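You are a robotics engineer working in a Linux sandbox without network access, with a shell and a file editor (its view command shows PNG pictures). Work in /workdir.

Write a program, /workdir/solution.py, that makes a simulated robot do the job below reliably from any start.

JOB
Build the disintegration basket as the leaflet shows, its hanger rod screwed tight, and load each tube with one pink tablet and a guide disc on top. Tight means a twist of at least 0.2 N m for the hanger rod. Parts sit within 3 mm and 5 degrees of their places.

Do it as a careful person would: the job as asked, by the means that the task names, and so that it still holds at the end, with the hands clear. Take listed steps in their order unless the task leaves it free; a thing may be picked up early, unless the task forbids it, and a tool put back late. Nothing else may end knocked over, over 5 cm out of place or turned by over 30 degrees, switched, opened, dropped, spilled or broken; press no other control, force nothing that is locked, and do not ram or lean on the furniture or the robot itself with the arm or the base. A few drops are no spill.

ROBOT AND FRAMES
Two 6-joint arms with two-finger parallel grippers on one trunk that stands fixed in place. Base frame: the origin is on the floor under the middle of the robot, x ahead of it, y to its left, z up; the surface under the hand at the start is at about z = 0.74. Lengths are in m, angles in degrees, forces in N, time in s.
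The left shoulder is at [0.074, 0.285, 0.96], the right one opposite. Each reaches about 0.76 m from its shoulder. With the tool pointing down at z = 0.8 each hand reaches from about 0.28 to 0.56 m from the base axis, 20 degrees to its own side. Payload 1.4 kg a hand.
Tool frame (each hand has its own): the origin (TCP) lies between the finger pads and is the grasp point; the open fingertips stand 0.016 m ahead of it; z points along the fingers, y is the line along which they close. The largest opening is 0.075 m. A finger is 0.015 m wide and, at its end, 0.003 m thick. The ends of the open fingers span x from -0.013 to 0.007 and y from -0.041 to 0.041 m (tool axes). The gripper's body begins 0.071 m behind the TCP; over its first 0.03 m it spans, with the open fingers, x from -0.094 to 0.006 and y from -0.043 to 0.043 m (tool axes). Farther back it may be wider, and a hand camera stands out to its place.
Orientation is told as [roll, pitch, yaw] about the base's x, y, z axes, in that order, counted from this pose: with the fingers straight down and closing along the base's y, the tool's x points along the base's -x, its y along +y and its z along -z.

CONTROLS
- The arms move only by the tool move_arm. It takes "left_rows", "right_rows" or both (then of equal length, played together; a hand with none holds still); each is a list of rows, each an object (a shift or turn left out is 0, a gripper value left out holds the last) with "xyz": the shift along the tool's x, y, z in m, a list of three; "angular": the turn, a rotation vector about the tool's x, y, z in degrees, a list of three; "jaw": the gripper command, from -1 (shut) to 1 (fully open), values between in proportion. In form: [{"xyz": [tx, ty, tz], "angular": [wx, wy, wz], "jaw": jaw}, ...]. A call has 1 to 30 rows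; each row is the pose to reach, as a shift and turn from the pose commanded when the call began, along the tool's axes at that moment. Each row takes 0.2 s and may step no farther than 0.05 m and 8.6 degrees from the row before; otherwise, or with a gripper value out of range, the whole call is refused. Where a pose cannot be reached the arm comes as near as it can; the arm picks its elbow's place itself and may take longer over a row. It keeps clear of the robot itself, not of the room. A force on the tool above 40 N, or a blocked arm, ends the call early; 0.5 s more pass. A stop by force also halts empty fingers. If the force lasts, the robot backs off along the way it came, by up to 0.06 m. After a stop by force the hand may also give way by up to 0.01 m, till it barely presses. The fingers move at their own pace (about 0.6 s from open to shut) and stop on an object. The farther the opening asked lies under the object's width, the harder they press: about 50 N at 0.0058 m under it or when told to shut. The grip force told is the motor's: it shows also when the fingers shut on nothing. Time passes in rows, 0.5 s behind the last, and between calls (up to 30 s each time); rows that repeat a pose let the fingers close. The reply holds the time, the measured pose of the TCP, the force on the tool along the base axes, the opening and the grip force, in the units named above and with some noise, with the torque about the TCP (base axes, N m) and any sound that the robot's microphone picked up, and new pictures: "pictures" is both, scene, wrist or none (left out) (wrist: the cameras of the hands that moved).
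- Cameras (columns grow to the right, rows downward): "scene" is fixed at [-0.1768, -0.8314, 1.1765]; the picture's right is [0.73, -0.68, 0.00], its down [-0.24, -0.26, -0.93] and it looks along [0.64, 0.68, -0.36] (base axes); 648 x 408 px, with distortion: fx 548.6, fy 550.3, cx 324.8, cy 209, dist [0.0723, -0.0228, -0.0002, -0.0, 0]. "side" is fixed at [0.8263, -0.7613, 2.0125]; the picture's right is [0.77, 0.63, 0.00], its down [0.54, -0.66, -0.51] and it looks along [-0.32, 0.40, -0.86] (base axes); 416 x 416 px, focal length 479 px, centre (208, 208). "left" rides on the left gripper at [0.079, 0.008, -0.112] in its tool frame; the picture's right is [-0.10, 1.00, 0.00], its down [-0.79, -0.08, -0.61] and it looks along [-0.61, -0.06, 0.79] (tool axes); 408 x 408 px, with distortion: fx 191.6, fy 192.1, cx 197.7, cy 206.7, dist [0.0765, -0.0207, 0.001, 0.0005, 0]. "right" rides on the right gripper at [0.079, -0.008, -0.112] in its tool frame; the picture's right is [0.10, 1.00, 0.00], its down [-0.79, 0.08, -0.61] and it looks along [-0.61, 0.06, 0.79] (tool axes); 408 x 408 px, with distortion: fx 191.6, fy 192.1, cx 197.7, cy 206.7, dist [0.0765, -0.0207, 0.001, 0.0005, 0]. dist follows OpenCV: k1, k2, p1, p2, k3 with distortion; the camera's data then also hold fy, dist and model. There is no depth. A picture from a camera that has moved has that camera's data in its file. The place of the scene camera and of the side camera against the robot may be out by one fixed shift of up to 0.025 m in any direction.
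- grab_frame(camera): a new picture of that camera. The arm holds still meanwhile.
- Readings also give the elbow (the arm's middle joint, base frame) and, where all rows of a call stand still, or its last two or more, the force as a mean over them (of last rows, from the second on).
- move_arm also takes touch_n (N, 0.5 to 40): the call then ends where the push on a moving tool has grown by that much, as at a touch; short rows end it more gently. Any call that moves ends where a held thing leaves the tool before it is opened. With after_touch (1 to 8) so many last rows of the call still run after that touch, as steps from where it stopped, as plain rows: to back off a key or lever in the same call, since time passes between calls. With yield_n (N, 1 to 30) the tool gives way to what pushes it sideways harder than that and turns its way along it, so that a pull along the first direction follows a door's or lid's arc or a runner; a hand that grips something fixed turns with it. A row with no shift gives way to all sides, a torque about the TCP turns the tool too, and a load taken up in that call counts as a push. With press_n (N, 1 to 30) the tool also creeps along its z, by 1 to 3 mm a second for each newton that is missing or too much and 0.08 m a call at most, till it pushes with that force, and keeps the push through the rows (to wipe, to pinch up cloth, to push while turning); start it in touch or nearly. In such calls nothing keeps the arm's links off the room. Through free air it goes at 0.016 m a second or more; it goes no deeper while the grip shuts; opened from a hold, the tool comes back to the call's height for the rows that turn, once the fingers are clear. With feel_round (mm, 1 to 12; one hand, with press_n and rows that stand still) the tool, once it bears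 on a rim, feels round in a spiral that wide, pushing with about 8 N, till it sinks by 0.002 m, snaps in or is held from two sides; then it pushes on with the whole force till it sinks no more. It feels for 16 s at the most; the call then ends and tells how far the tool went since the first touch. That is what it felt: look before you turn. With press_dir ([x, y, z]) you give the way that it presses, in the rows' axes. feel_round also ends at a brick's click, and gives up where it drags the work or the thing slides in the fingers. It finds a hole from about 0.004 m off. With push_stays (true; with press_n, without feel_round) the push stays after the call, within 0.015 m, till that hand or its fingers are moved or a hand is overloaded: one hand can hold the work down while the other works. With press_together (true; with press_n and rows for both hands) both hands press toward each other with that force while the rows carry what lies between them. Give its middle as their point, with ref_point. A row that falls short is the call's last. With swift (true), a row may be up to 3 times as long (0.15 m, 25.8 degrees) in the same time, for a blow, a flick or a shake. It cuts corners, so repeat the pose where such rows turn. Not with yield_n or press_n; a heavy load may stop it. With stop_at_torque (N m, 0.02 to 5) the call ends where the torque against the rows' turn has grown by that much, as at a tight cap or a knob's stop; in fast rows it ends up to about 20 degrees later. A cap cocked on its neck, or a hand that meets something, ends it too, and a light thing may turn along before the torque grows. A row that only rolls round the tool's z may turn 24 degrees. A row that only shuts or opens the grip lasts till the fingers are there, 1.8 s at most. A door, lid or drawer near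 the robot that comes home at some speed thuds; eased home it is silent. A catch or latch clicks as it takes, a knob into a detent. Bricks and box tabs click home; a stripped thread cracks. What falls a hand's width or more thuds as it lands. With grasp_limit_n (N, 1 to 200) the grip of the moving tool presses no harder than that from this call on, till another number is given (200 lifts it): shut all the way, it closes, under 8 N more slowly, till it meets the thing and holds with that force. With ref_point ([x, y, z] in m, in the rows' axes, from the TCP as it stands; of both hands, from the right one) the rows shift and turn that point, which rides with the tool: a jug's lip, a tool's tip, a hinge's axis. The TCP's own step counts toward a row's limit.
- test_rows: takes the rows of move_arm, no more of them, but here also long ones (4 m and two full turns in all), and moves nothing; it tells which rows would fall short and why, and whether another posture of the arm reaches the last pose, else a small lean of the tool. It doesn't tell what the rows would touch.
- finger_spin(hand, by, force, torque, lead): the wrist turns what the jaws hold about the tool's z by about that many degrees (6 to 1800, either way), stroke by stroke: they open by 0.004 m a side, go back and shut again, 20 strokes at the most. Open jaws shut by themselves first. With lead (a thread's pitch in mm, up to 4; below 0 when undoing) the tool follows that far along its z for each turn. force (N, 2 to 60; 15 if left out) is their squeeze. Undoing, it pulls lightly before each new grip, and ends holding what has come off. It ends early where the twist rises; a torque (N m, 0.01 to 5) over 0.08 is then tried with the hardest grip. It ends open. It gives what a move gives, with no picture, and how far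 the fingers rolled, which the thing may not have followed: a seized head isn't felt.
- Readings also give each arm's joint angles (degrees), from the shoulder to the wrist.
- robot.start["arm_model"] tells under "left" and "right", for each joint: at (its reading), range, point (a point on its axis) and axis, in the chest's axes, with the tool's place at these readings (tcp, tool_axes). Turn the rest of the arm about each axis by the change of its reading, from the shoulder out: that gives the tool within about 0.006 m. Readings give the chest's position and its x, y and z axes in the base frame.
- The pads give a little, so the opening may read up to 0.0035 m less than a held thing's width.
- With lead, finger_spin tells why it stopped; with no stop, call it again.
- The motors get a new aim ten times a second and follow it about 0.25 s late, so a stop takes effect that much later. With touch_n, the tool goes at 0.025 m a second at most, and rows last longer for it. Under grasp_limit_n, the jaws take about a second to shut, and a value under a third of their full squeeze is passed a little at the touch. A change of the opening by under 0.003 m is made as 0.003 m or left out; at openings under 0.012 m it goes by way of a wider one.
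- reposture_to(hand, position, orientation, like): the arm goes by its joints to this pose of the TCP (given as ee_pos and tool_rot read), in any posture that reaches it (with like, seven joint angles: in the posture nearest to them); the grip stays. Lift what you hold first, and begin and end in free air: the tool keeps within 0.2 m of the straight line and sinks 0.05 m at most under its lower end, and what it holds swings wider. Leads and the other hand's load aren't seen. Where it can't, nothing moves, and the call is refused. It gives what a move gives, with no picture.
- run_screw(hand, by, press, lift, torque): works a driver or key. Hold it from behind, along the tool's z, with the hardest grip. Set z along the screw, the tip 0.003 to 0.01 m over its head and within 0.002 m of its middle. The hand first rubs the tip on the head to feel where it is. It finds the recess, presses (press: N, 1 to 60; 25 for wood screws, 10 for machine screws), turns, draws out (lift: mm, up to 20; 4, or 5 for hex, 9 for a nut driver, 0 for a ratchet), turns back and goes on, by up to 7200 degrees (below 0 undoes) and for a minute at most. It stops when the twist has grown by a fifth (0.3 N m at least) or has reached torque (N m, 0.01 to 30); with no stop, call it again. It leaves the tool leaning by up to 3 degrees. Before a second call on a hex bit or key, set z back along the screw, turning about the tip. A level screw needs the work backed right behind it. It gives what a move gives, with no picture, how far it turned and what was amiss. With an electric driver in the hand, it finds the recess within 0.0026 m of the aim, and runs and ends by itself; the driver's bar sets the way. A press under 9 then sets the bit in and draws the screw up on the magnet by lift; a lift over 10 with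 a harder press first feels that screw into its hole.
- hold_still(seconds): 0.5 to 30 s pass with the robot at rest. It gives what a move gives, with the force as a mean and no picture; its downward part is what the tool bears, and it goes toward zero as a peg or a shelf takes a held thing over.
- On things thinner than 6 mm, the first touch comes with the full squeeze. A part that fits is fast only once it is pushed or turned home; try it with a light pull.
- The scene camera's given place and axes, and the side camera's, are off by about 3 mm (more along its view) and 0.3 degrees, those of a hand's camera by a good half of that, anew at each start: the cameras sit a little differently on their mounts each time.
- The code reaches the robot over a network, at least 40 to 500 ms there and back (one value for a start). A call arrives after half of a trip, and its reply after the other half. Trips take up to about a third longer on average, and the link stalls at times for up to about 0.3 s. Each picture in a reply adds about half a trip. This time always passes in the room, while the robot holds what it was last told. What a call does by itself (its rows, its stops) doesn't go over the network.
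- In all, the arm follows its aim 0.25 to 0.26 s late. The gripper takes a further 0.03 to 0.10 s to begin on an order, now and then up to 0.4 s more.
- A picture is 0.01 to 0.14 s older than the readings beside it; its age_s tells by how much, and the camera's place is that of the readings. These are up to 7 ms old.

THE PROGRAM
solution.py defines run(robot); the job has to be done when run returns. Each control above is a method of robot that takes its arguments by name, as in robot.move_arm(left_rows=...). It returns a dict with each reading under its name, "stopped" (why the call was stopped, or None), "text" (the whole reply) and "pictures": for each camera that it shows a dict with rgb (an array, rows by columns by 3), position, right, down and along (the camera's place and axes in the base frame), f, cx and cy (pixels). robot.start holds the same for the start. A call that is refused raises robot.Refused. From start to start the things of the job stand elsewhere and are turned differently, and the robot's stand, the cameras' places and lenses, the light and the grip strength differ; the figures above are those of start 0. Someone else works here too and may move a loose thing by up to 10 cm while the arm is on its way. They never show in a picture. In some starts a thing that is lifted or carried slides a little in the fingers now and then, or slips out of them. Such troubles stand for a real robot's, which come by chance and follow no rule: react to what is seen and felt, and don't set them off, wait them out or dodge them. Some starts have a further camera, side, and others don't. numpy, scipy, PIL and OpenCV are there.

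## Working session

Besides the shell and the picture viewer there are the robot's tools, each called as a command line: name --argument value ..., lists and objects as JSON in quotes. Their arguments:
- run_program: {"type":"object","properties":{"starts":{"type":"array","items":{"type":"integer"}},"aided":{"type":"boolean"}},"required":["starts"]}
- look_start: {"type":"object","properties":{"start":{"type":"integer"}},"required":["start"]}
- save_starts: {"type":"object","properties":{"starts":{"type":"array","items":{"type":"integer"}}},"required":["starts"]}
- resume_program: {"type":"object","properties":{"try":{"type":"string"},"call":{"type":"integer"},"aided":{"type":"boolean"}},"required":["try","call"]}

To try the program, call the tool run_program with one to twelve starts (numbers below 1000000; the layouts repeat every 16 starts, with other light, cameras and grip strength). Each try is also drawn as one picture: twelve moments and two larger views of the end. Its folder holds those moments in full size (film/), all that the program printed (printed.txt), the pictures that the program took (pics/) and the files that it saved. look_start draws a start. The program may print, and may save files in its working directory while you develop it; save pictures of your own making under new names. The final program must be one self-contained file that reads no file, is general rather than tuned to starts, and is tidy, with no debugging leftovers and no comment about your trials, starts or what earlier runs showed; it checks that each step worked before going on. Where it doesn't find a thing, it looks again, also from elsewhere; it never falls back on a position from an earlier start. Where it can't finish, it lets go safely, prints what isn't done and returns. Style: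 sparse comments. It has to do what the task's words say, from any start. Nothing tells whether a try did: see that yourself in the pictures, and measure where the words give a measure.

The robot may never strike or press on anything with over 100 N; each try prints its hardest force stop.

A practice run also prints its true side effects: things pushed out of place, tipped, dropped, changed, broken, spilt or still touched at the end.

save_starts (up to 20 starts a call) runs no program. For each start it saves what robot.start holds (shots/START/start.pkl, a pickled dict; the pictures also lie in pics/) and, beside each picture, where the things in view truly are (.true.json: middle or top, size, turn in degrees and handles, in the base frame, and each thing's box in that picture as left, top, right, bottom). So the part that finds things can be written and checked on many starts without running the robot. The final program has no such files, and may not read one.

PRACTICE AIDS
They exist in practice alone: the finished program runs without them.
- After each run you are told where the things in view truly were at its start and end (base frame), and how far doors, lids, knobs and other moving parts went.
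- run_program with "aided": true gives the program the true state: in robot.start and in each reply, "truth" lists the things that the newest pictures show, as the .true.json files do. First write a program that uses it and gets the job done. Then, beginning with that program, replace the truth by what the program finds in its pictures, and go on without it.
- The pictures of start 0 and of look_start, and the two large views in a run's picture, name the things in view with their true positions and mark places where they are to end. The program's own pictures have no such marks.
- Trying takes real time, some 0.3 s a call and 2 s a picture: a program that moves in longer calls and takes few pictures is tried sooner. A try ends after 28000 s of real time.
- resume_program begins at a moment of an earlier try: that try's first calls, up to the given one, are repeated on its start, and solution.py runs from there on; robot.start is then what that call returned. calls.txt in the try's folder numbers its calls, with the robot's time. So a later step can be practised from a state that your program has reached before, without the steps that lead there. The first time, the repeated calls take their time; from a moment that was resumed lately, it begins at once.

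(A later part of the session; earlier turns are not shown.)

View /workdir/v/sc0.png

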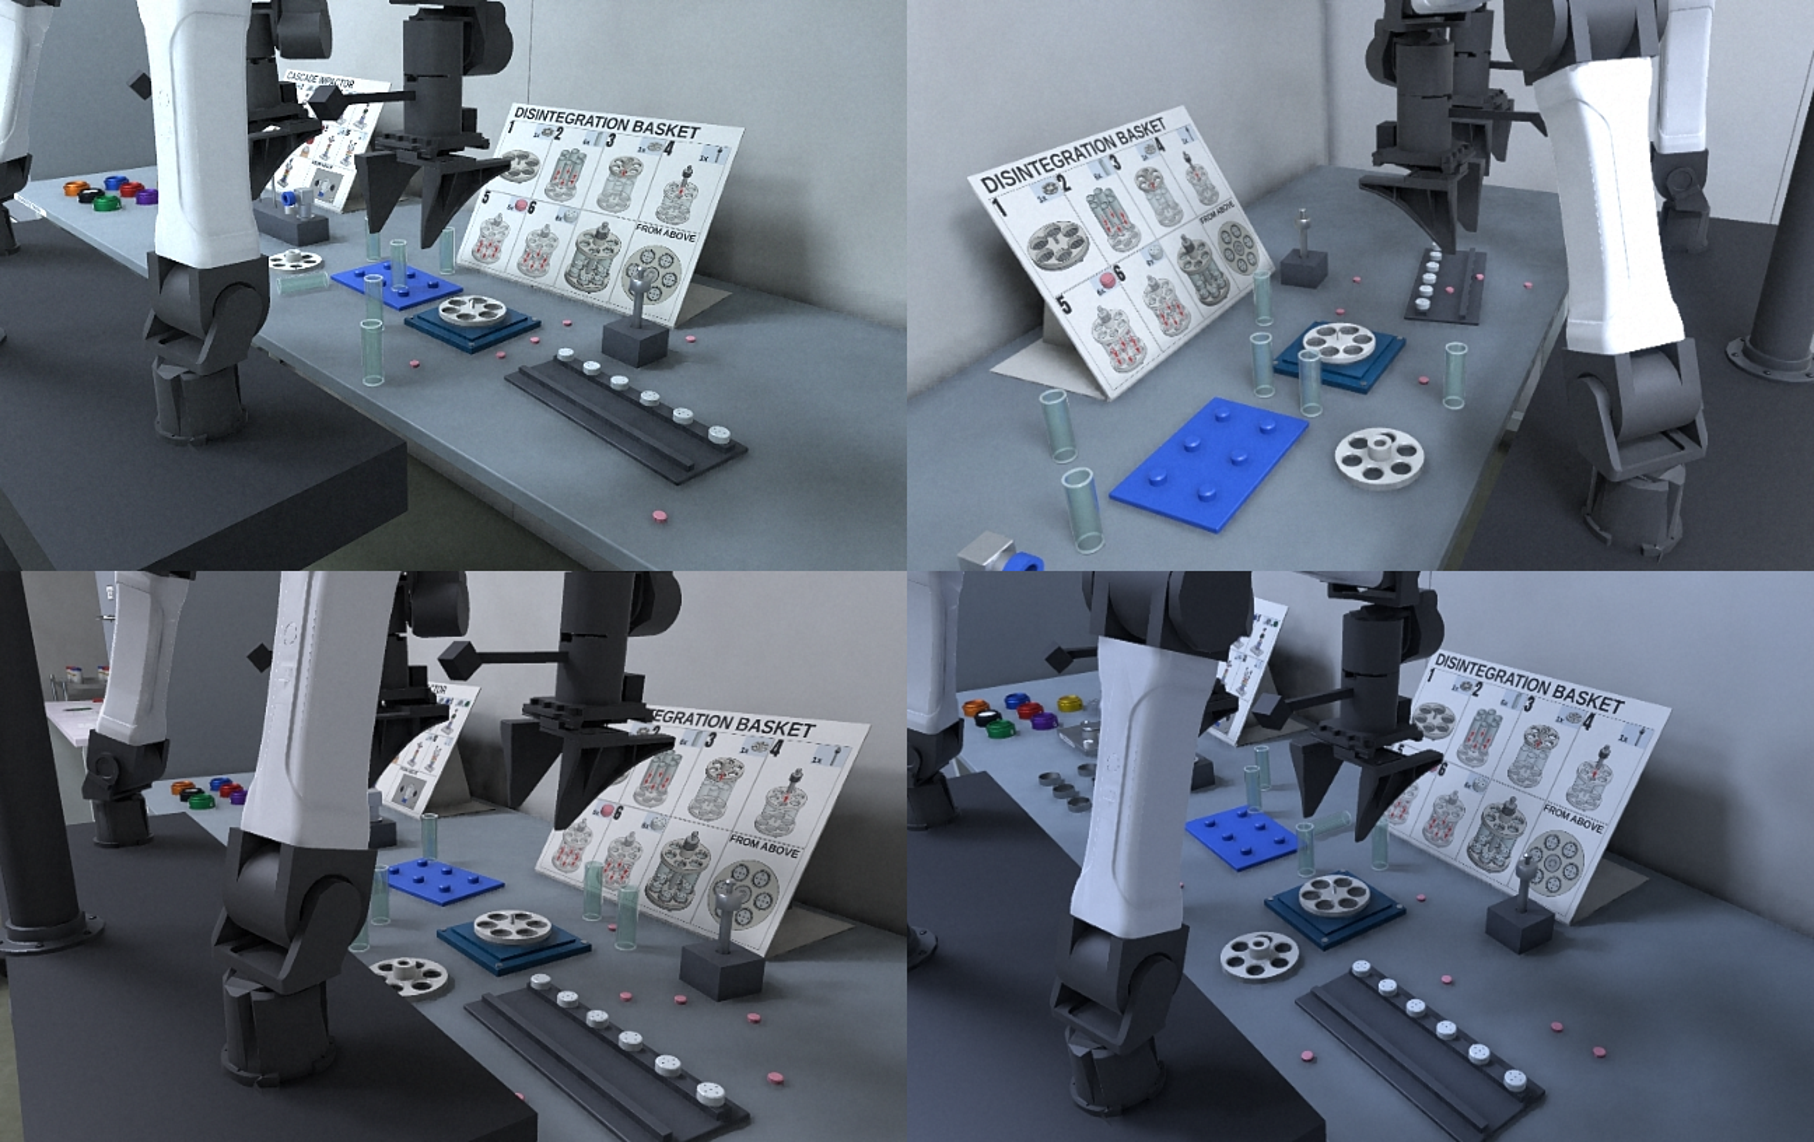

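View /workdir/v/sc1.png

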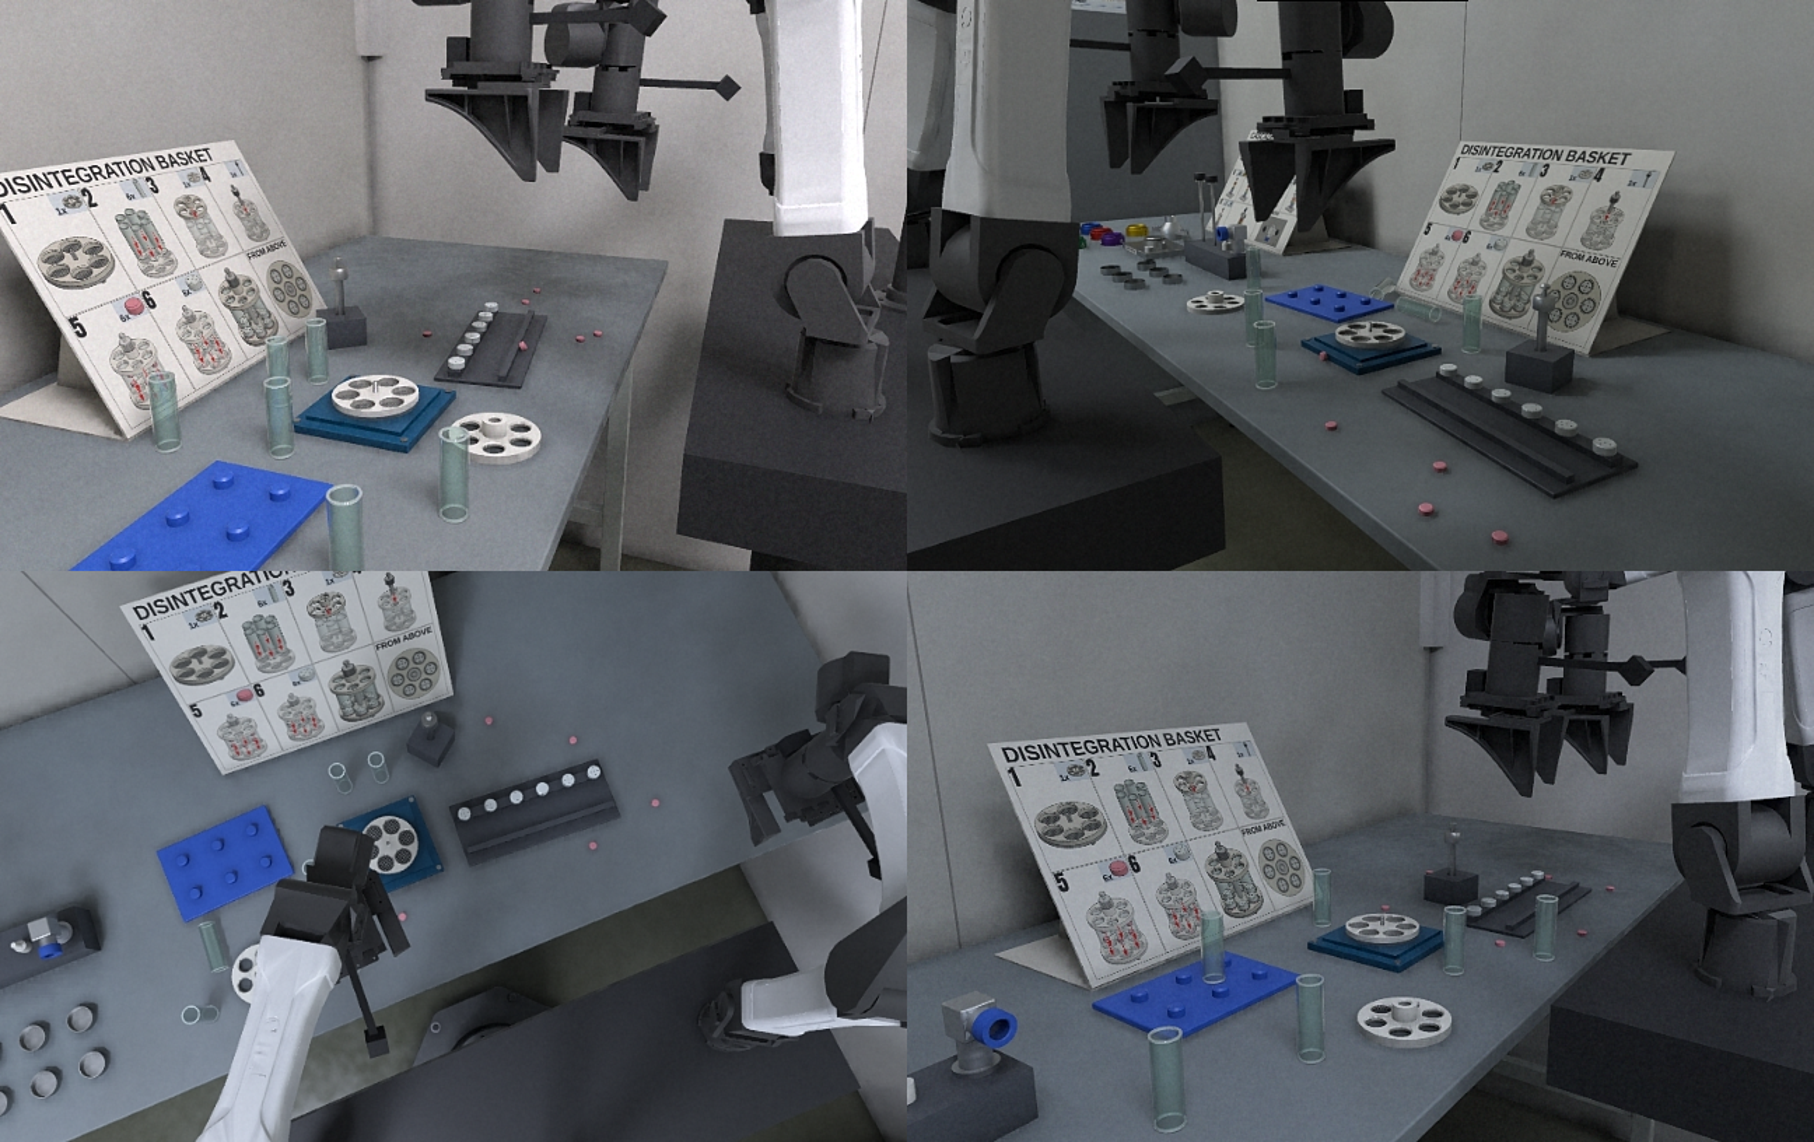

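View /workdir/v/sc2.png

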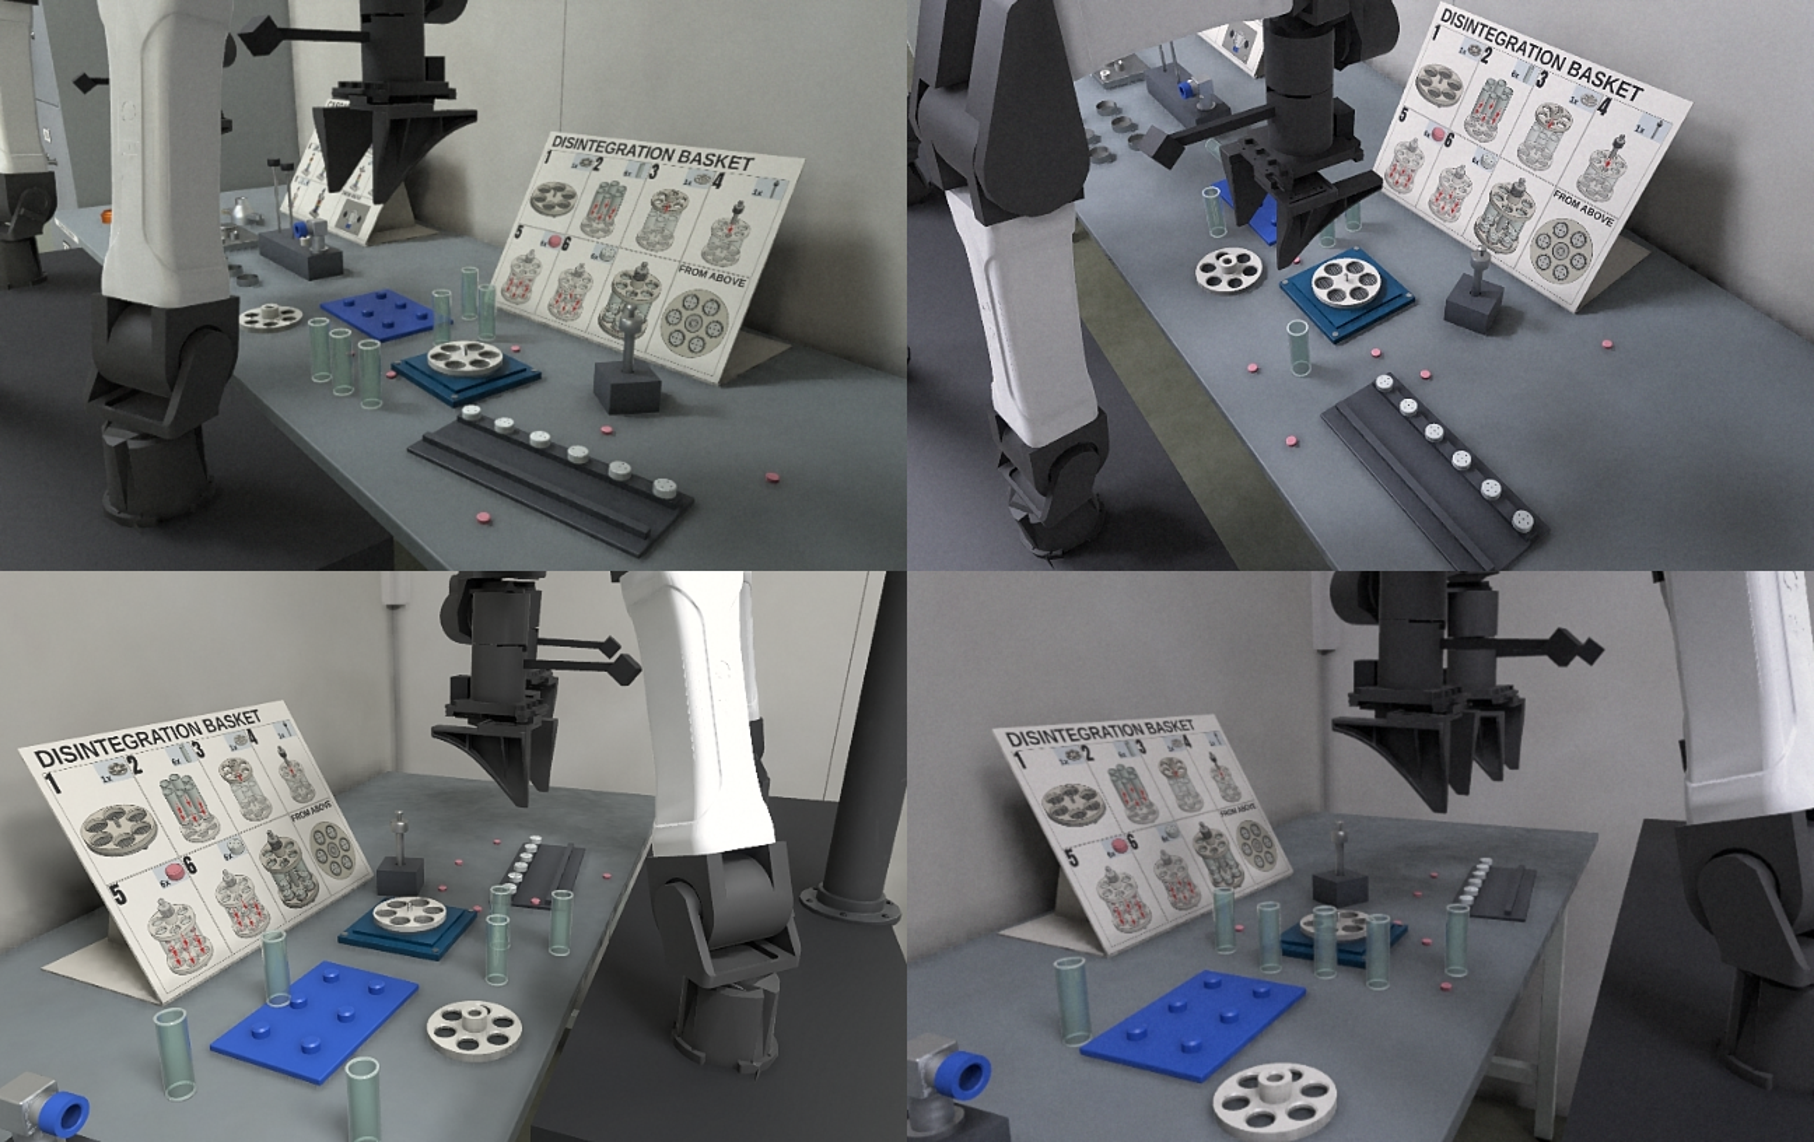

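View /workdir/v/sc3.png

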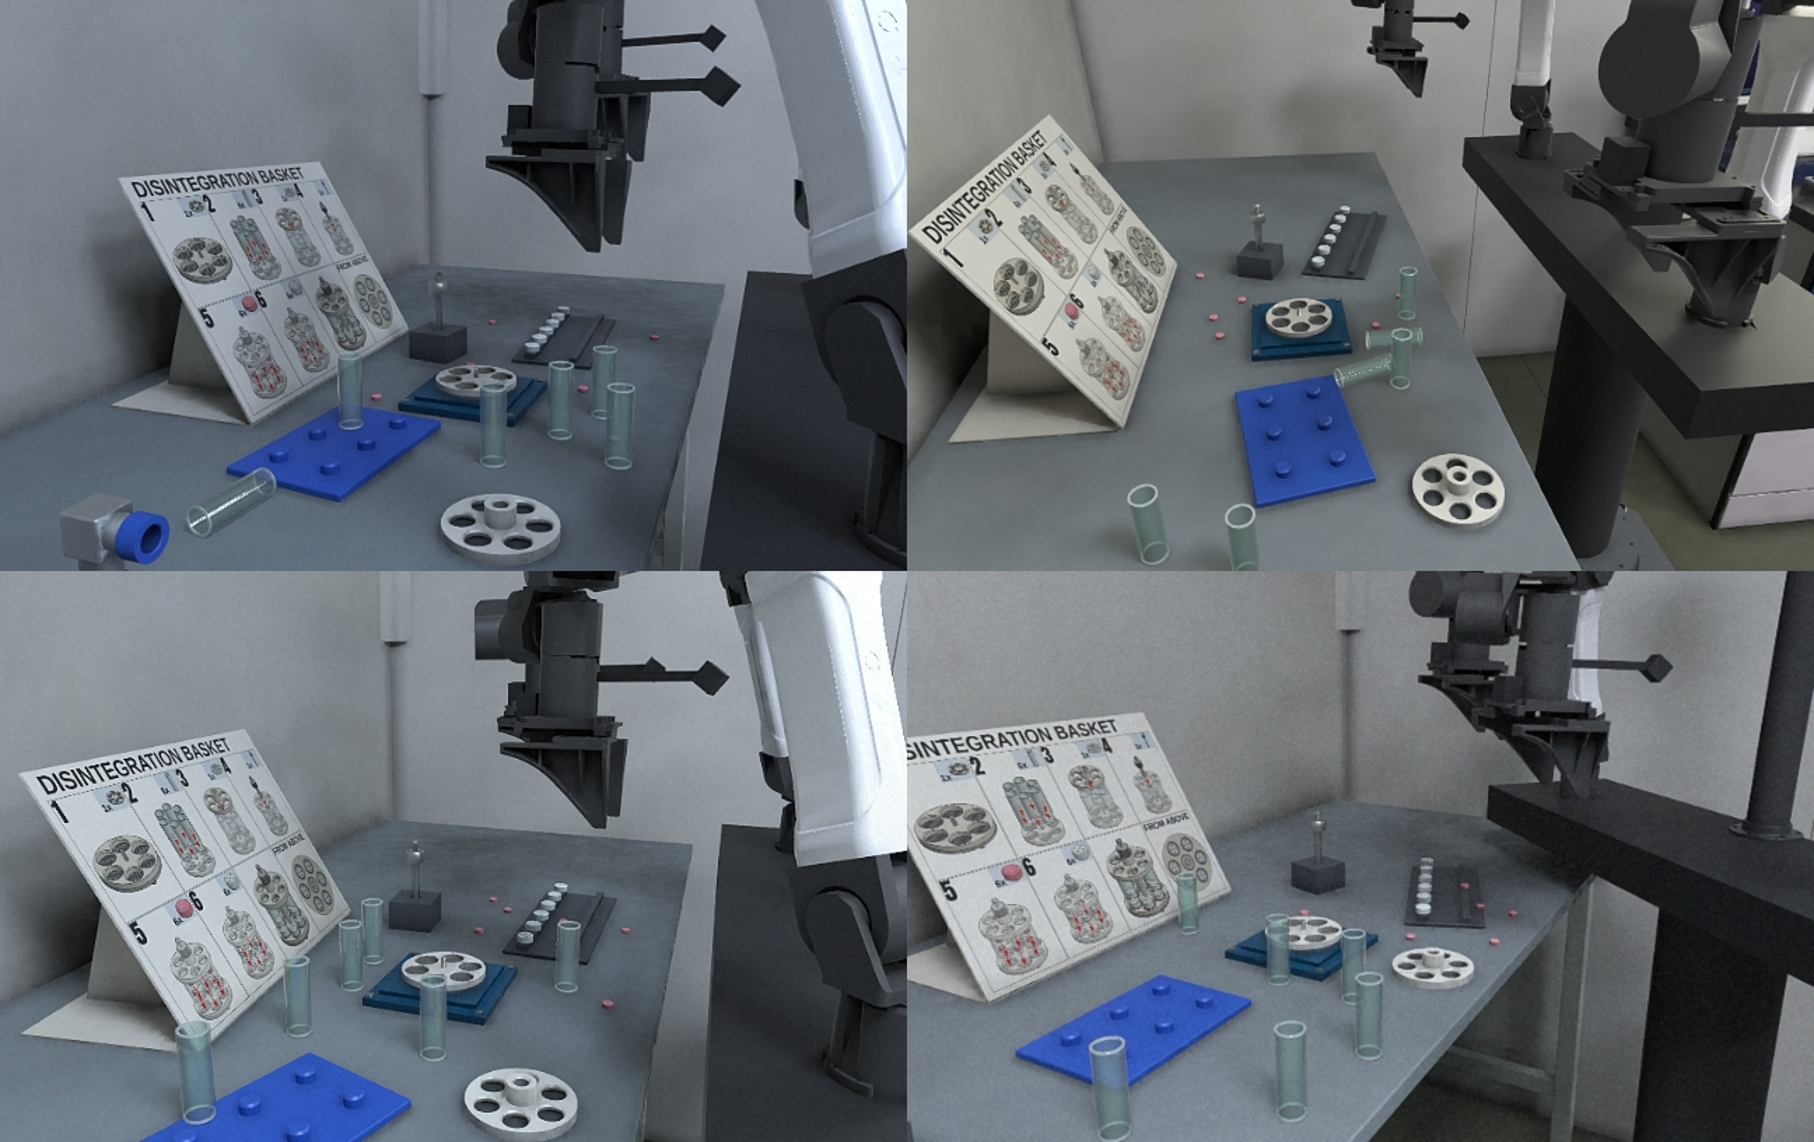

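```bash
cd /workdir; python3 -c "
import json,glob
for s in range(16):
    T={}
    for f in glob.glob(f'shots/{s}/pics/*.true.json'):
        for t in json.load(open(f))['things']:
            T[(t['name'],tuple(t['centre']))]=t
    print('start',s)
    for nm in sorted(set(k[0] for k in T)):
        print('  ',nm,[ (t['centre'],)+((t['tilt'],t['yaw']) if t['tilt'] else ()) for k,t in sorted(T.items()) if k[0]==nm])
" | sed 's/,)//g; s/(\[/[/g'
```

```text
start 0
   basket tube [[0.34, -0.152, 0.779], [0.439, -0.025, 0.779], [0.448, 0.175, 0.753], 90, -107.0), [0.554, 0.061, 0.787], [0.628, 0.224, 0.779], [0.68, 0.086, 0.779]]
   guide disc [[0.517, -0.47, 0.759], [0.523, -0.425, 0.759], [0.529, -0.379, 0.759], [0.536, -0.334, 0.759], [0.542, -0.288, 0.759]]
   pink test tablet [[0.368, -0.539, 0.743], [0.404, -0.155, 0.743], [0.504, -0.211, 0.743], [0.573, -0.21, 0.743], [0.734, -0.351, 0.743]]
start 1
   basket tube [[0.276, 0.033, 0.779], [0.428, 0.116, 0.779], [0.5, 0.103, 0.779], [0.52, 0.389, 0.779], [0.596, -0.061, 0.779], [0.637, 0.297, 0.779]]
   guide disc [[0.389, -0.171, 0.759], [0.399, -0.216, 0.759], [0.41, -0.261, 0.759], [0.42, -0.306, 0.759], [0.43, -0.351, 0.759]]
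   pink test tablet [[0.266, -0.331, 0.743], [0.325, 0.004, 0.743], [0.373, -0.252, 0.749], [0.503, -0.126, 0.743], [0.528, -0.242, 0.743]]
start 2
   basket tube [[0.281, 0.079, 0.779], [0.342, 0.146, 0.779], [0.363, 0.27, 0.753], 90, 99.0), [0.528, 0.337, 0.787], [0.566, -0.09, 0.779], [0.596, 0.006, 0.779]]
   guide disc [[0.385, -0.329, 0.759], [0.387, -0.283, 0.759], [0.388, -0.237, 0.759], [0.39, -0.191, 0.759], [0.391, -0.145, 0.759]]
   pink test tablet [[0.261, -0.282, 0.743], [0.47, -0.372, 0.743], [0.511, -0.229, 0.743], [0.543, -0.294, 0.743], [0.59, -0.042, 0.743]]
start 3
   basket tube [[0.271, 0.078, 0.779], [0.478, 0.047, 0.779], [0.525, 0.267, 0.787], [0.576, -0.006, 0.779], [0.586, 0.138, 0.753], 90, 88.0), [0.599, 0.355, 0.779]]
   guide disc [[0.381, -0.206, 0.759], [0.382, -0.252, 0.759], [0.383, -0.298, 0.759], [0.384, -0.344, 0.759], [0.386, -0.39, 0.759]]
   pink test tablet [[0.311, 0.127, 0.743], [0.459, -0.27, 0.743], [0.495, -0.403, 0.743], [0.499, -0.454, 0.743], [0.56, -0.116, 0.743]]
start 4
   basket tube [[0.349, 0.39, 0.779], [0.392, 0.504, 0.779], [0.551, 0.349, 0.779], [0.609, 0.18, 0.779], [0.618, 0.25, 0.779], [0.667, 0.378, 0.779]]
   guide disc [[0.452, 0.111, 0.759], [0.457, 0.065, 0.759], [0.463, 0.02, 0.759], [0.469, -0.026, 0.759], [0.474, -0.072, 0.759]]
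   pink test tablet [[0.313, -0.099, 0.743], [0.332, -0.069, 0.743], [0.394, 0.009, 0.752], 56, 139.0), [0.451, -0.208, 0.743], [0.543, -0.012, 0.743]]
start 5
   basket tube [[0.373, -0.09, 0.779], [0.432, 0.055, 0.779], [0.577, 0.341, 0.779], [0.664, -0.142, 0.779], [0.708, 0.024, 0.753], 90, -176.0), [0.738, 0.158, 0.753], 90, -53.0)]
   guide disc [[0.54, -0.4, 0.759], [0.544, -0.354, 0.759], [0.547, -0.308, 0.759], [0.55, -0.262, 0.759], [0.553, -0.216, 0.759]]
   pink test tablet [[0.35, -0.412, 0.743], [0.371, -0.474, 0.743], [0.371, -0.235, 0.743], [0.406, -0.365, 0.743], [0.474, -0.058, 0.746], 90, -90.0)]
start 6
   basket tube [[0.339, 0.164, 0.779], [0.355, 0.396, 0.779], [0.451, 0.358, 0.753], 90, 89.0), [0.497, 0.164, 0.779], [0.625, 0.009, 0.779], [0.63, 0.073, 0.779]]
   guide disc [[0.492, -0.28, 0.759], [0.495, -0.234, 0.759], [0.498, -0.188, 0.759], [0.501, -0.142, 0.759], [0.504, -0.096, 0.759]]
   pink test tablet [[0.377, -0.276, 0.743], [0.384, 0.062, 0.743], [0.405, -0.404, 0.743], [0.427, 0.129, 0.743], [0.56, -0.322, 0.743]]
start 7
   basket tube [[0.31, 0.06, 0.779], [0.382, 0.165, 0.779], [0.394, 0.424, 0.779], [0.421, 0.571, 0.779], [0.587, 0.359, 0.787], [0.615, 0.119, 0.779]]
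   guide disc [[0.44, -0.189, 0.759], [0.44, -0.143, 0.759], [0.44, -0.097, 0.759], [0.44, -0.051, 0.759], [0.44, -0.005, 0.759]]
   pink test tablet [[0.299, -0.045, 0.743], [0.334, -0.277, 0.743], [0.372, 0.054, 0.743], [0.44, -0.286, 0.743], [0.575, 0.016, 0.743]]
start 8
   basket tube [[0.346, 0.042, 0.779], [0.35, -0.009, 0.779], [0.359, -0.061, 0.779], [0.536, 0.042, 0.779], [0.602, 0.023, 0.779], [0.634, 0.107, 0.779]]
   guide disc [[0.42, -0.179, 0.759], [0.43, -0.224, 0.759], [0.441, -0.268, 0.759], [0.451, -0.313, 0.759], [0.462, -0.358, 0.759]]
   pink test tablet [[0.323, -0.323, 0.743], [0.409, 0.082, 0.743], [0.418, -0.011, 0.743], [0.593, -0.436, 0.743], [0.603, -0.041, 0.743]]
start 9
   basket tube [[0.373, -0.188, 0.779], [0.419, 0.123, 0.779], [0.522, 0.294, 0.753], 90, -178.0), [0.542, 0.001, 0.779], [0.597, 0.009, 0.779], [0.653, 0.287, 0.779]]
   guide disc [[0.436, -0.283, 0.759], [0.437, -0.329, 0.759], [0.438, -0.375, 0.759], [0.439, -0.421, 0.759], [0.44, -0.467, 0.759]]
   pink test tablet [[0.303, -0.277, 0.743], [0.466, -0.226, 0.743], [0.48, -0.008, 0.743], [0.494, -0.293, 0.743], [0.721, -0.394, 0.743]]
start 10
   basket tube [[0.25, -0.022, 0.779], [0.301, 0.076, 0.779], [0.313, 0.371, 0.779], [0.324, -0.009, 0.779], [0.501, 0.215, 0.787], [0.502, 0.365, 0.779]]
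   guide disc [[0.357, -0.151, 0.759], [0.362, -0.197, 0.759], [0.366, -0.243, 0.759], [0.371, -0.288, 0.759], [0.376, -0.334, 0.759]]
   pink test tablet [[0.24, -0.292, 0.743], [0.315, -0.142, 0.749], 180, 140.0), [0.387, -0.098, 0.743], 180, 169.0), [0.454, -0.389, 0.743], [0.48, -0.266, 0.743]]
start 11
   basket tube [[0.334, -0.024, 0.779], [0.404, 0.044, 0.779], [0.47, 0.04, 0.779], [0.535, 0.05, 0.779], [0.617, 0.018, 0.779], [0.617, 0.264, 0.779]]
   guide disc [[0.38, -0.237, 0.759], [0.386, -0.283, 0.759], [0.391, -0.329, 0.759], [0.396, -0.375, 0.759], [0.401, -0.42, 0.759]]
   pink test tablet [[0.393, -0.095, 0.743], [0.451, -0.146, 0.743], 180, -105.0), [0.47, -0.287, 0.743], [0.479, -0.401, 0.743], [0.64, -0.048, 0.743]]
start 12
   basket tube [[0.26, 0.008, 0.779], [0.298, -0.114, 0.779], [0.329, -0.04, 0.779], [0.373, 0.05, 0.779], [0.54, 0.033, 0.787], [0.545, 0.225, 0.753], 90, 174.0)]
   guide disc [[0.43, -0.283, 0.759], [0.433, -0.329, 0.759], [0.435, -0.375, 0.759], [0.438, -0.421, 0.759], [0.44, -0.467, 0.759]]
   pink test tablet [[0.272, -0.041, 0.743], [0.287, -0.453, 0.743], [0.336, -0.183, 0.743], [0.499, -0.22, 0.743], [0.56, -0.064, 0.743]]
start 13
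   basket tube [[0.384, 0.069, 0.779], [0.419, 0.148, 0.753], 90, 90.0), [0.426, 0.234, 0.779], [0.471, 0.217, 0.753], 90, 108.0), [0.62, 0.494, 0.779], [0.708, 0.458, 0.779]]
   guide disc [[0.451, -0.267, 0.759], [0.465, -0.223, 0.759], [0.479, -0.18, 0.759], [0.494, -0.136, 0.759], [0.508, -0.092, 0.759]]
   pink test tablet [[0.385, 0.016, 0.743], [0.437, 0.096, 0.743], [0.637, -0.005, 0.743], [0.666, 0.093, 0.743], [0.678, 0.042, 0.743]]
start 14
   basket tube [[0.318, -0.014, 0.779], [0.409, 0.181, 0.779], [0.551, 0.348, 0.787], [0.552, 0.069, 0.779], [0.555, 0.183, 0.779], [0.563, -0.012, 0.779]]
   guide disc [[0.39, -0.289, 0.759], [0.39, -0.243, 0.759], [0.39, -0.197, 0.759], [0.39, -0.151, 0.759], [0.39, -0.105, 0.759]]
   pink test tablet [[0.265, 0.021, 0.743], [0.275, -0.219, 0.743], [0.36, -0.208, 0.749], [0.466, -0.149, 0.743], [0.486, -0.287, 0.743]]
start 15
   basket tube [[0.57, 0.107, 0.779], [0.586, 0.219, 0.779], [0.64, 0.039, 0.779], [0.675, 0.292, 0.779], [0.728, -0.148, 0.779], [0.815, 0.278, 0.779]]
   guide disc [[0.345, -0.266, 0.759], [0.362, -0.224, 0.759], [0.379, -0.181, 0.759], [0.397, -0.138, 0.759], [0.414, -0.096, 0.759]]
   pink test tablet [[0.282, -0.083, 0.743], [0.322, -0.108, 0.749], 180, -7.0), [0.353, 0.005, 0.743], [0.452, -0.039, 0.743], [0.567, -0.164, 0.743]]
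```

```bash
cd /workdir; python3 -c "
from PIL import Image
W=Image.new('RGB',(816,408))
W.paste(Image.open('shots/0/pics/000_left.png'),(0,0));W.paste(Image.open('shots/0/pics/000_right.png'),(408,0))
W.resize((int(816*2.2),int(408*2.2)),Image.BICUBIC).save('v/a.png')"; cat shots/0/pics/000_left.true.json | head -c 1500
```

```text
{"time_s": 0.0, "things": [{"name": "basket tube", "centre": [0.68, 0.086, 0.779], "size": [0.026, 0.026, 0.078], "yaw": 146.0, "tilt": 0, "foot_top_z": [0.74, 0.817], "box": [226, 255, 236, 265]}, {"name": "pink test tablet", "centre": [0.734, -0.351, 0.743], "size": [0.012, 0.012, 0.006], "yaw": -115.0, "tilt": 0, "foot_top_z": [0.74, 0.746]}, {"name": "guide disc", "centre": [0.542, -0.288, 0.759], "size": [0.021, 0.021, 0.01], "yaw": -98.0, "tilt": 0, "foot_top_z": [0.754, 0.763], "box": [77, 236, 88, 244]}, {"name": "basket tube", "centre": [0.439, -0.025, 0.779], "size": [0.026, 0.026, 0.078], "yaw": 42.0, "tilt": 0, "foot_top_z": [0.74, 0.817], "box": [173, 190, 188, 225]}, {"name": "pink test tablet", "centre": [0.368, -0.539, 0.743], "size": [0.012, 0.012, 0.006], "yaw": -32.0, "tilt": 0, "foot_top_z": [0.74, 0.746]}, {"name": "guide disc", "centre": [0.536, -0.334, 0.759], "size": [0.021, 0.021, 0.01], "yaw": -98.0, "tilt": 0, "foot_top_z": [0.754, 0.763], "box": [57, 236, 68, 244]}, {"name": "basket tube", "centre": [0.34, -0.152, 0.779], "size": [0.026, 0.026, 0.078], "yaw": 23.0, "tilt": 0, "foot_top_z": [0.74, 0.817], "box": [82, 150, 116, 187]}, {"name": "pink test tablet", "centre": [0.504, -0.211, 0.743], "size": [0.012, 0.012, 0.006], "yaw": -119.0, "tilt": 0, "foot_top_z": [0.74, 0.746]}, {"name": "guide disc", "centre": [0.529, -0.379, 0.759], "size": [0.021, 0.021, 0.01], "yaw": -98.0, "tilt": 0, "foot_top_z": [0.754, 0.763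], "box": [36, 235, 48, 244]}, {
```

View /workdir/v/a.png

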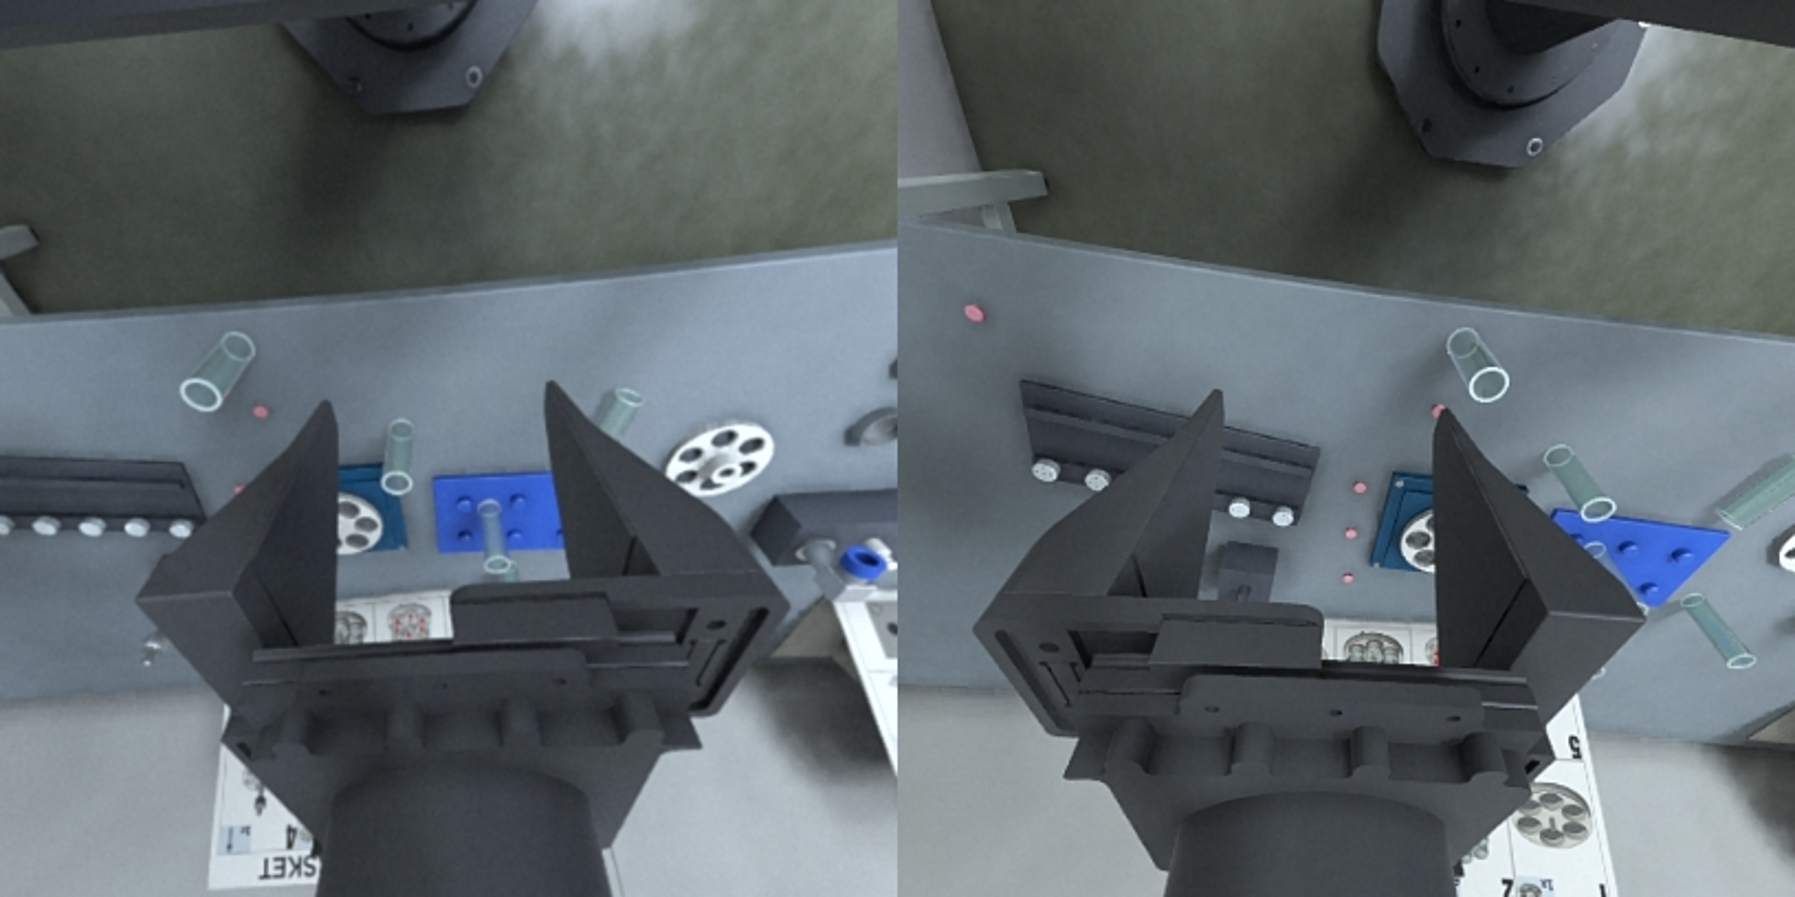

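```bash
cd /workdir; cat > err0.py <<'EOF'
import pickle,json,numpy as np,cv2
from scipy.optimize import least_squares
from scipy.spatial.transform import Rotation as Ro
np.set_printoptions(precision=2,suppress=True)
def proj(p,R,c,X):
    K=np.array([[p['f'],0,p['cx']],[0,p.get('fy',p['f']),p['cy']],[0,0,1]])
    Y=(X-c)@R
    return cv2.projectPoints(Y,np.zeros(3),np.zeros(3),K,np.array(p.get('dist',np.zeros(5)),float))[0][:,0]
a=np.linspace(0,2*np.pi,24,endpoint=False)
for s in range(16):
    d=pickle.load(open(f'shots/{s}/start.pkl','rb'))
    for cam in ('scene','side','left','right'):
        p=d['pictures'][cam]
        R0=np.array([p['right'],p['down'],p['along']]).T;c0=p['position']
        T=[t for t in json.load(open(f'shots/{s}/pics/000_{cam}.true.json'))['things'] if 'box' in t and t['tilt'] in(0,180)]
        if len(T)<4: print(s,cam,'few');continue
        def res(x):
            R=Ro.from_rotvec(x[:3]).as_matrix()@R0;c=c0+x[3:]
            out=[]
            for t in T:
                r=t['size'][0]/2;h=t['size'][2]/2
                X=np.array([[r*np.cos(k),r*np.sin(k),z] for k in a for z in(-h,h)])+t['centre']
                u=proj(p,R,c,X)
                out+=list(np.r_[u.min(0),u.max(0)]-np.array(t['box']))
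            return np.r_[out,x[3:]/0.02]
        r=least_squares(res,np.zeros(6),loss='cauchy',f_scale=1.)
        r=least_squares(res,r.x,loss='cauchy',f_scale=.7)
        print(s,cam,len(T),'rot',np.degrees(r.x[:3]),'pos',r.x[3:]*1000,'med',np.median(np.abs(r.fun)).round(2))
EOF
python3 err0.py
```

```text
0 scene 15 rot [-0.13 -0.31 -0.05] pos [11.24 -5.21  3.16] med 0.29
0 side 10 rot [-0.19 -0.01 -0.03] pos [ 8.74 -5.49  4.62] med 0.23
0 left 10 rot [ 0.09 -2.07  1.05] pos [-4.35 -5.8  -2.15] med 0.29
0 right 11 rot [-1.28  1.36  1.64] pos [ 1.78  0.19 -0.47] med 0.32
1 scene 16 rot [-0.01 -0.47 -0.08] pos [-5.26 12.1   5.97] med 0.31
1 side 11 rot [ 0.23  0.07 -0.12] pos [-2.83  7.62  3.93] med 0.24
1 left 12 rot [1.89 2.45 0.24] pos [8.71 6.   2.09] med 0.3
1 right 14 rot [-0.3  -0.03 -2.26] pos [-0.07  4.71  4.12] med 0.3
2 scene 14 rot [-0.09  0.42  0.05] pos [-12.85   1.71   9.65] med 0.36
2 side 10 rot [-0.16 -0.3   0.09] pos [-15.46   5.88   5.03] med 0.29
2 left 13 rot [-0.53 -0.54 -1.89] pos [-0.68  0.28 -4.47] med 0.28
2 right 12 rot [ 3.21  0.37 -5.56] pos [-0.25 -0.9   1.8 ] med 0.29
3 scene 13 rot [-0.03  0.02  0.15] pos [-13.34  -8.25   5.2 ] med 0.33
3 side 10 rot [ 0.25  0.08 -0.1 ] pos [-8.54  1.88  5.43] med 0.27
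3 left 8 rot [2.15 2.37 4.04] pos [5.26 2.62 5.04] med 0.25
3 right 14 rot [-0.71  4.17  6.36] pos [ 10.91 -13.13   5.24] med 0.26
4 scene 14 rot [-0.01 -0.18  0.09] pos [12.07 -4.66  8.39] med 0.26
4 side 11 rot [ 0.02  0.26 -0.09] pos [15.16 -4.98  4.02] med 0.2
4 left 12 rot [ 1.57 -0.36 -1.96] pos [-0.81  2.7  -2.87] med 0.3
4 right 9 rot [ 0.37 -3.48 -2.55] pos [-7.49  8.05 -9.56] med 0.35
5 scene 13 rot [-0.06 -0.15  0.19] pos [15.83 -0.82  7.57] med 0.35
5 side 10 rot [-0.04 -0.43 -0.03] pos [ 8.76 -5.94 13.43] med 0.27
5 left 9 rot [ 1.47  0.45 -0.05] pos [ 2.73  1.65 -0.81] med 0.31
5 right 11 rot [ 0.07 -2.41  2.21] pos [-4.03 -1.87 -1.46] med 0.19
6 scene 13 rot [-0.18 -0.74 -0.01] pos [-21.08 -11.78   5.85] med 0.35
6 side 13 rot [-0.12  0.16  0.17] pos [ -5.64 -15.96   9.06] med 0.22
6 left 13 rot [ 0.4  -2.55  3.31] pos [-6.57 -9.53 -7.9 ] med 0.35
6 right 7 rot [ 0.39  0.78 -1.99] pos [ 4.39  5.09 -1.47] med 0.35
7 scene 14 rot [0.01 0.01 0.02] pos [ 8.69 12.56  5.98] med 0.27
7 side 8 rot [-0.02 -0.24 -0.01] pos [ 0.66 18.53  4.59] med 0.23
7 left 12 rot [-2.78 -4.15  4.94] pos [ -9.23 -11.75  -7.58] med 0.35
7 right 12 rot [-3.19  0.52 -1.22] pos [-1.23  4.39  1.85] med 0.23
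8 scene 15 rot [ 0.15  0.01 -0.07] pos [ 11.31 -12.05   7.13] med 0.34
8 side 13 rot [-0.13 -0.18  0.27] pos [13.78 -6.32  9.8 ] med 0.18
8 left 4 rot [-0.43  1.02  1.36] pos [2.09 7.2  4.57] med 0.23
8 right 12 rot [-1.63  1.44  2.44] pos [ 6.33 -4.63  4.25] med 0.29
9 scene 13 rot [ 0.43 -0.01  0.36] pos [-11.16   2.51  12.96] med 0.33
9 side 8 rot [-0.    0.87  0.06] pos [-6.86  2.15 10.16] med 0.21
9 left 5 rot [-0.86  1.07  1.13] pos [ 3.99 -1.8   0.67] med 0.22
9 right 13 rot [-0.32  3.23 -0.89] pos [ 6.9  -2.99  1.61] med 0.27
10 scene 14 rot [ 0.1  -0.29  0.01] pos [ -1.73 -11.75   6.74] med 0.32
10 side 15 rot [-0.27 -0.06  0.2 ] pos [  4.16 -13.97   9.3 ] med 0.25
10 left 14 rot [ 1.7   0.08 -0.47] pos [ 3.63  1.13 -3.22] med 0.37
10 right 12 rot [-1.18 -3.2   0.04] pos [-5.52  3.49 -1.71] med 0.27
11 scene 13 rot [-0.08 -0.12  0.14] pos [-7.05 -8.97  4.93] med 0.34
11 side 14 rot [-0.09 -0.21 -0.01] pos [ -8.67 -12.09   9.52] med 0.28
11 left 12 rot [-3.5  -3.18  1.  ] pos [-9.59 -4.75 -5.56] med 0.26
11 right 12 rot [-3.2   0.36 -1.92] pos [4.71 4.51 0.24] med 0.24
12 scene 13 rot [ 0.18 -0.22  0.12] pos [ 7.26 -9.36  9.43] med 0.29
12 side 11 rot [ 0.03 -0.46  0.03] pos [  3.28 -12.75   6.34] med 0.32
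12 left 12 rot [ 3.24 -0.38 -2.81] pos [ 2.1   5.33 -3.17] med 0.29
12 right 14 rot [ 0.23  0.3  -6.11] pos [-2.58  7.1   4.3 ] med 0.36
13 scene 13 rot [ 0.   -0.16 -0.11] pos [-14.08 -11.7    7.02] med 0.22
13 side 9 rot [ 0.    0.1  -0.02] pos [-4.75 -7.82  8.47] med 0.19
13 left 6 rot [ 0.97 -1.96  0.73] pos [-0.35  2.59 -2.36] med 0.24
13 right 5 rot [ 0.58 -2.42  0.67] pos [-13.63  -4.19   7.9 ] med 0.26
14 scene 15 rot [-0.19  0.26  0.18] pos [ 10.12 -14.62  10.08] med 0.25
14 side 11 rot [ 0.1  -0.02 -0.02] pos [14.92 -8.25 11.05] med 0.28
14 left 14 rot [ 3.13  0.77 -1.62] pos [ 5.57  6.   -1.26] med 0.29
14 right 14 rot [-1.56  1.57 -0.05] pos [4.85 1.23 3.77] med 0.24
15 scene 16 rot [0.1  0.08 0.43] pos [ 8.49 -0.86  7.22] med 0.25
15 side 11 rot [-0.2  -0.27  0.17] pos [ 8.81 -7.4   7.38] med 0.3
15 left 11 rot [-1.16 -3.16 -0.73] pos [-10.62  -2.53  -4.31] med 0.38
15 right 14 rot [-1.01 -1.78 -2.29] pos [-1.19  9.92 -1.69] med 0.33
```

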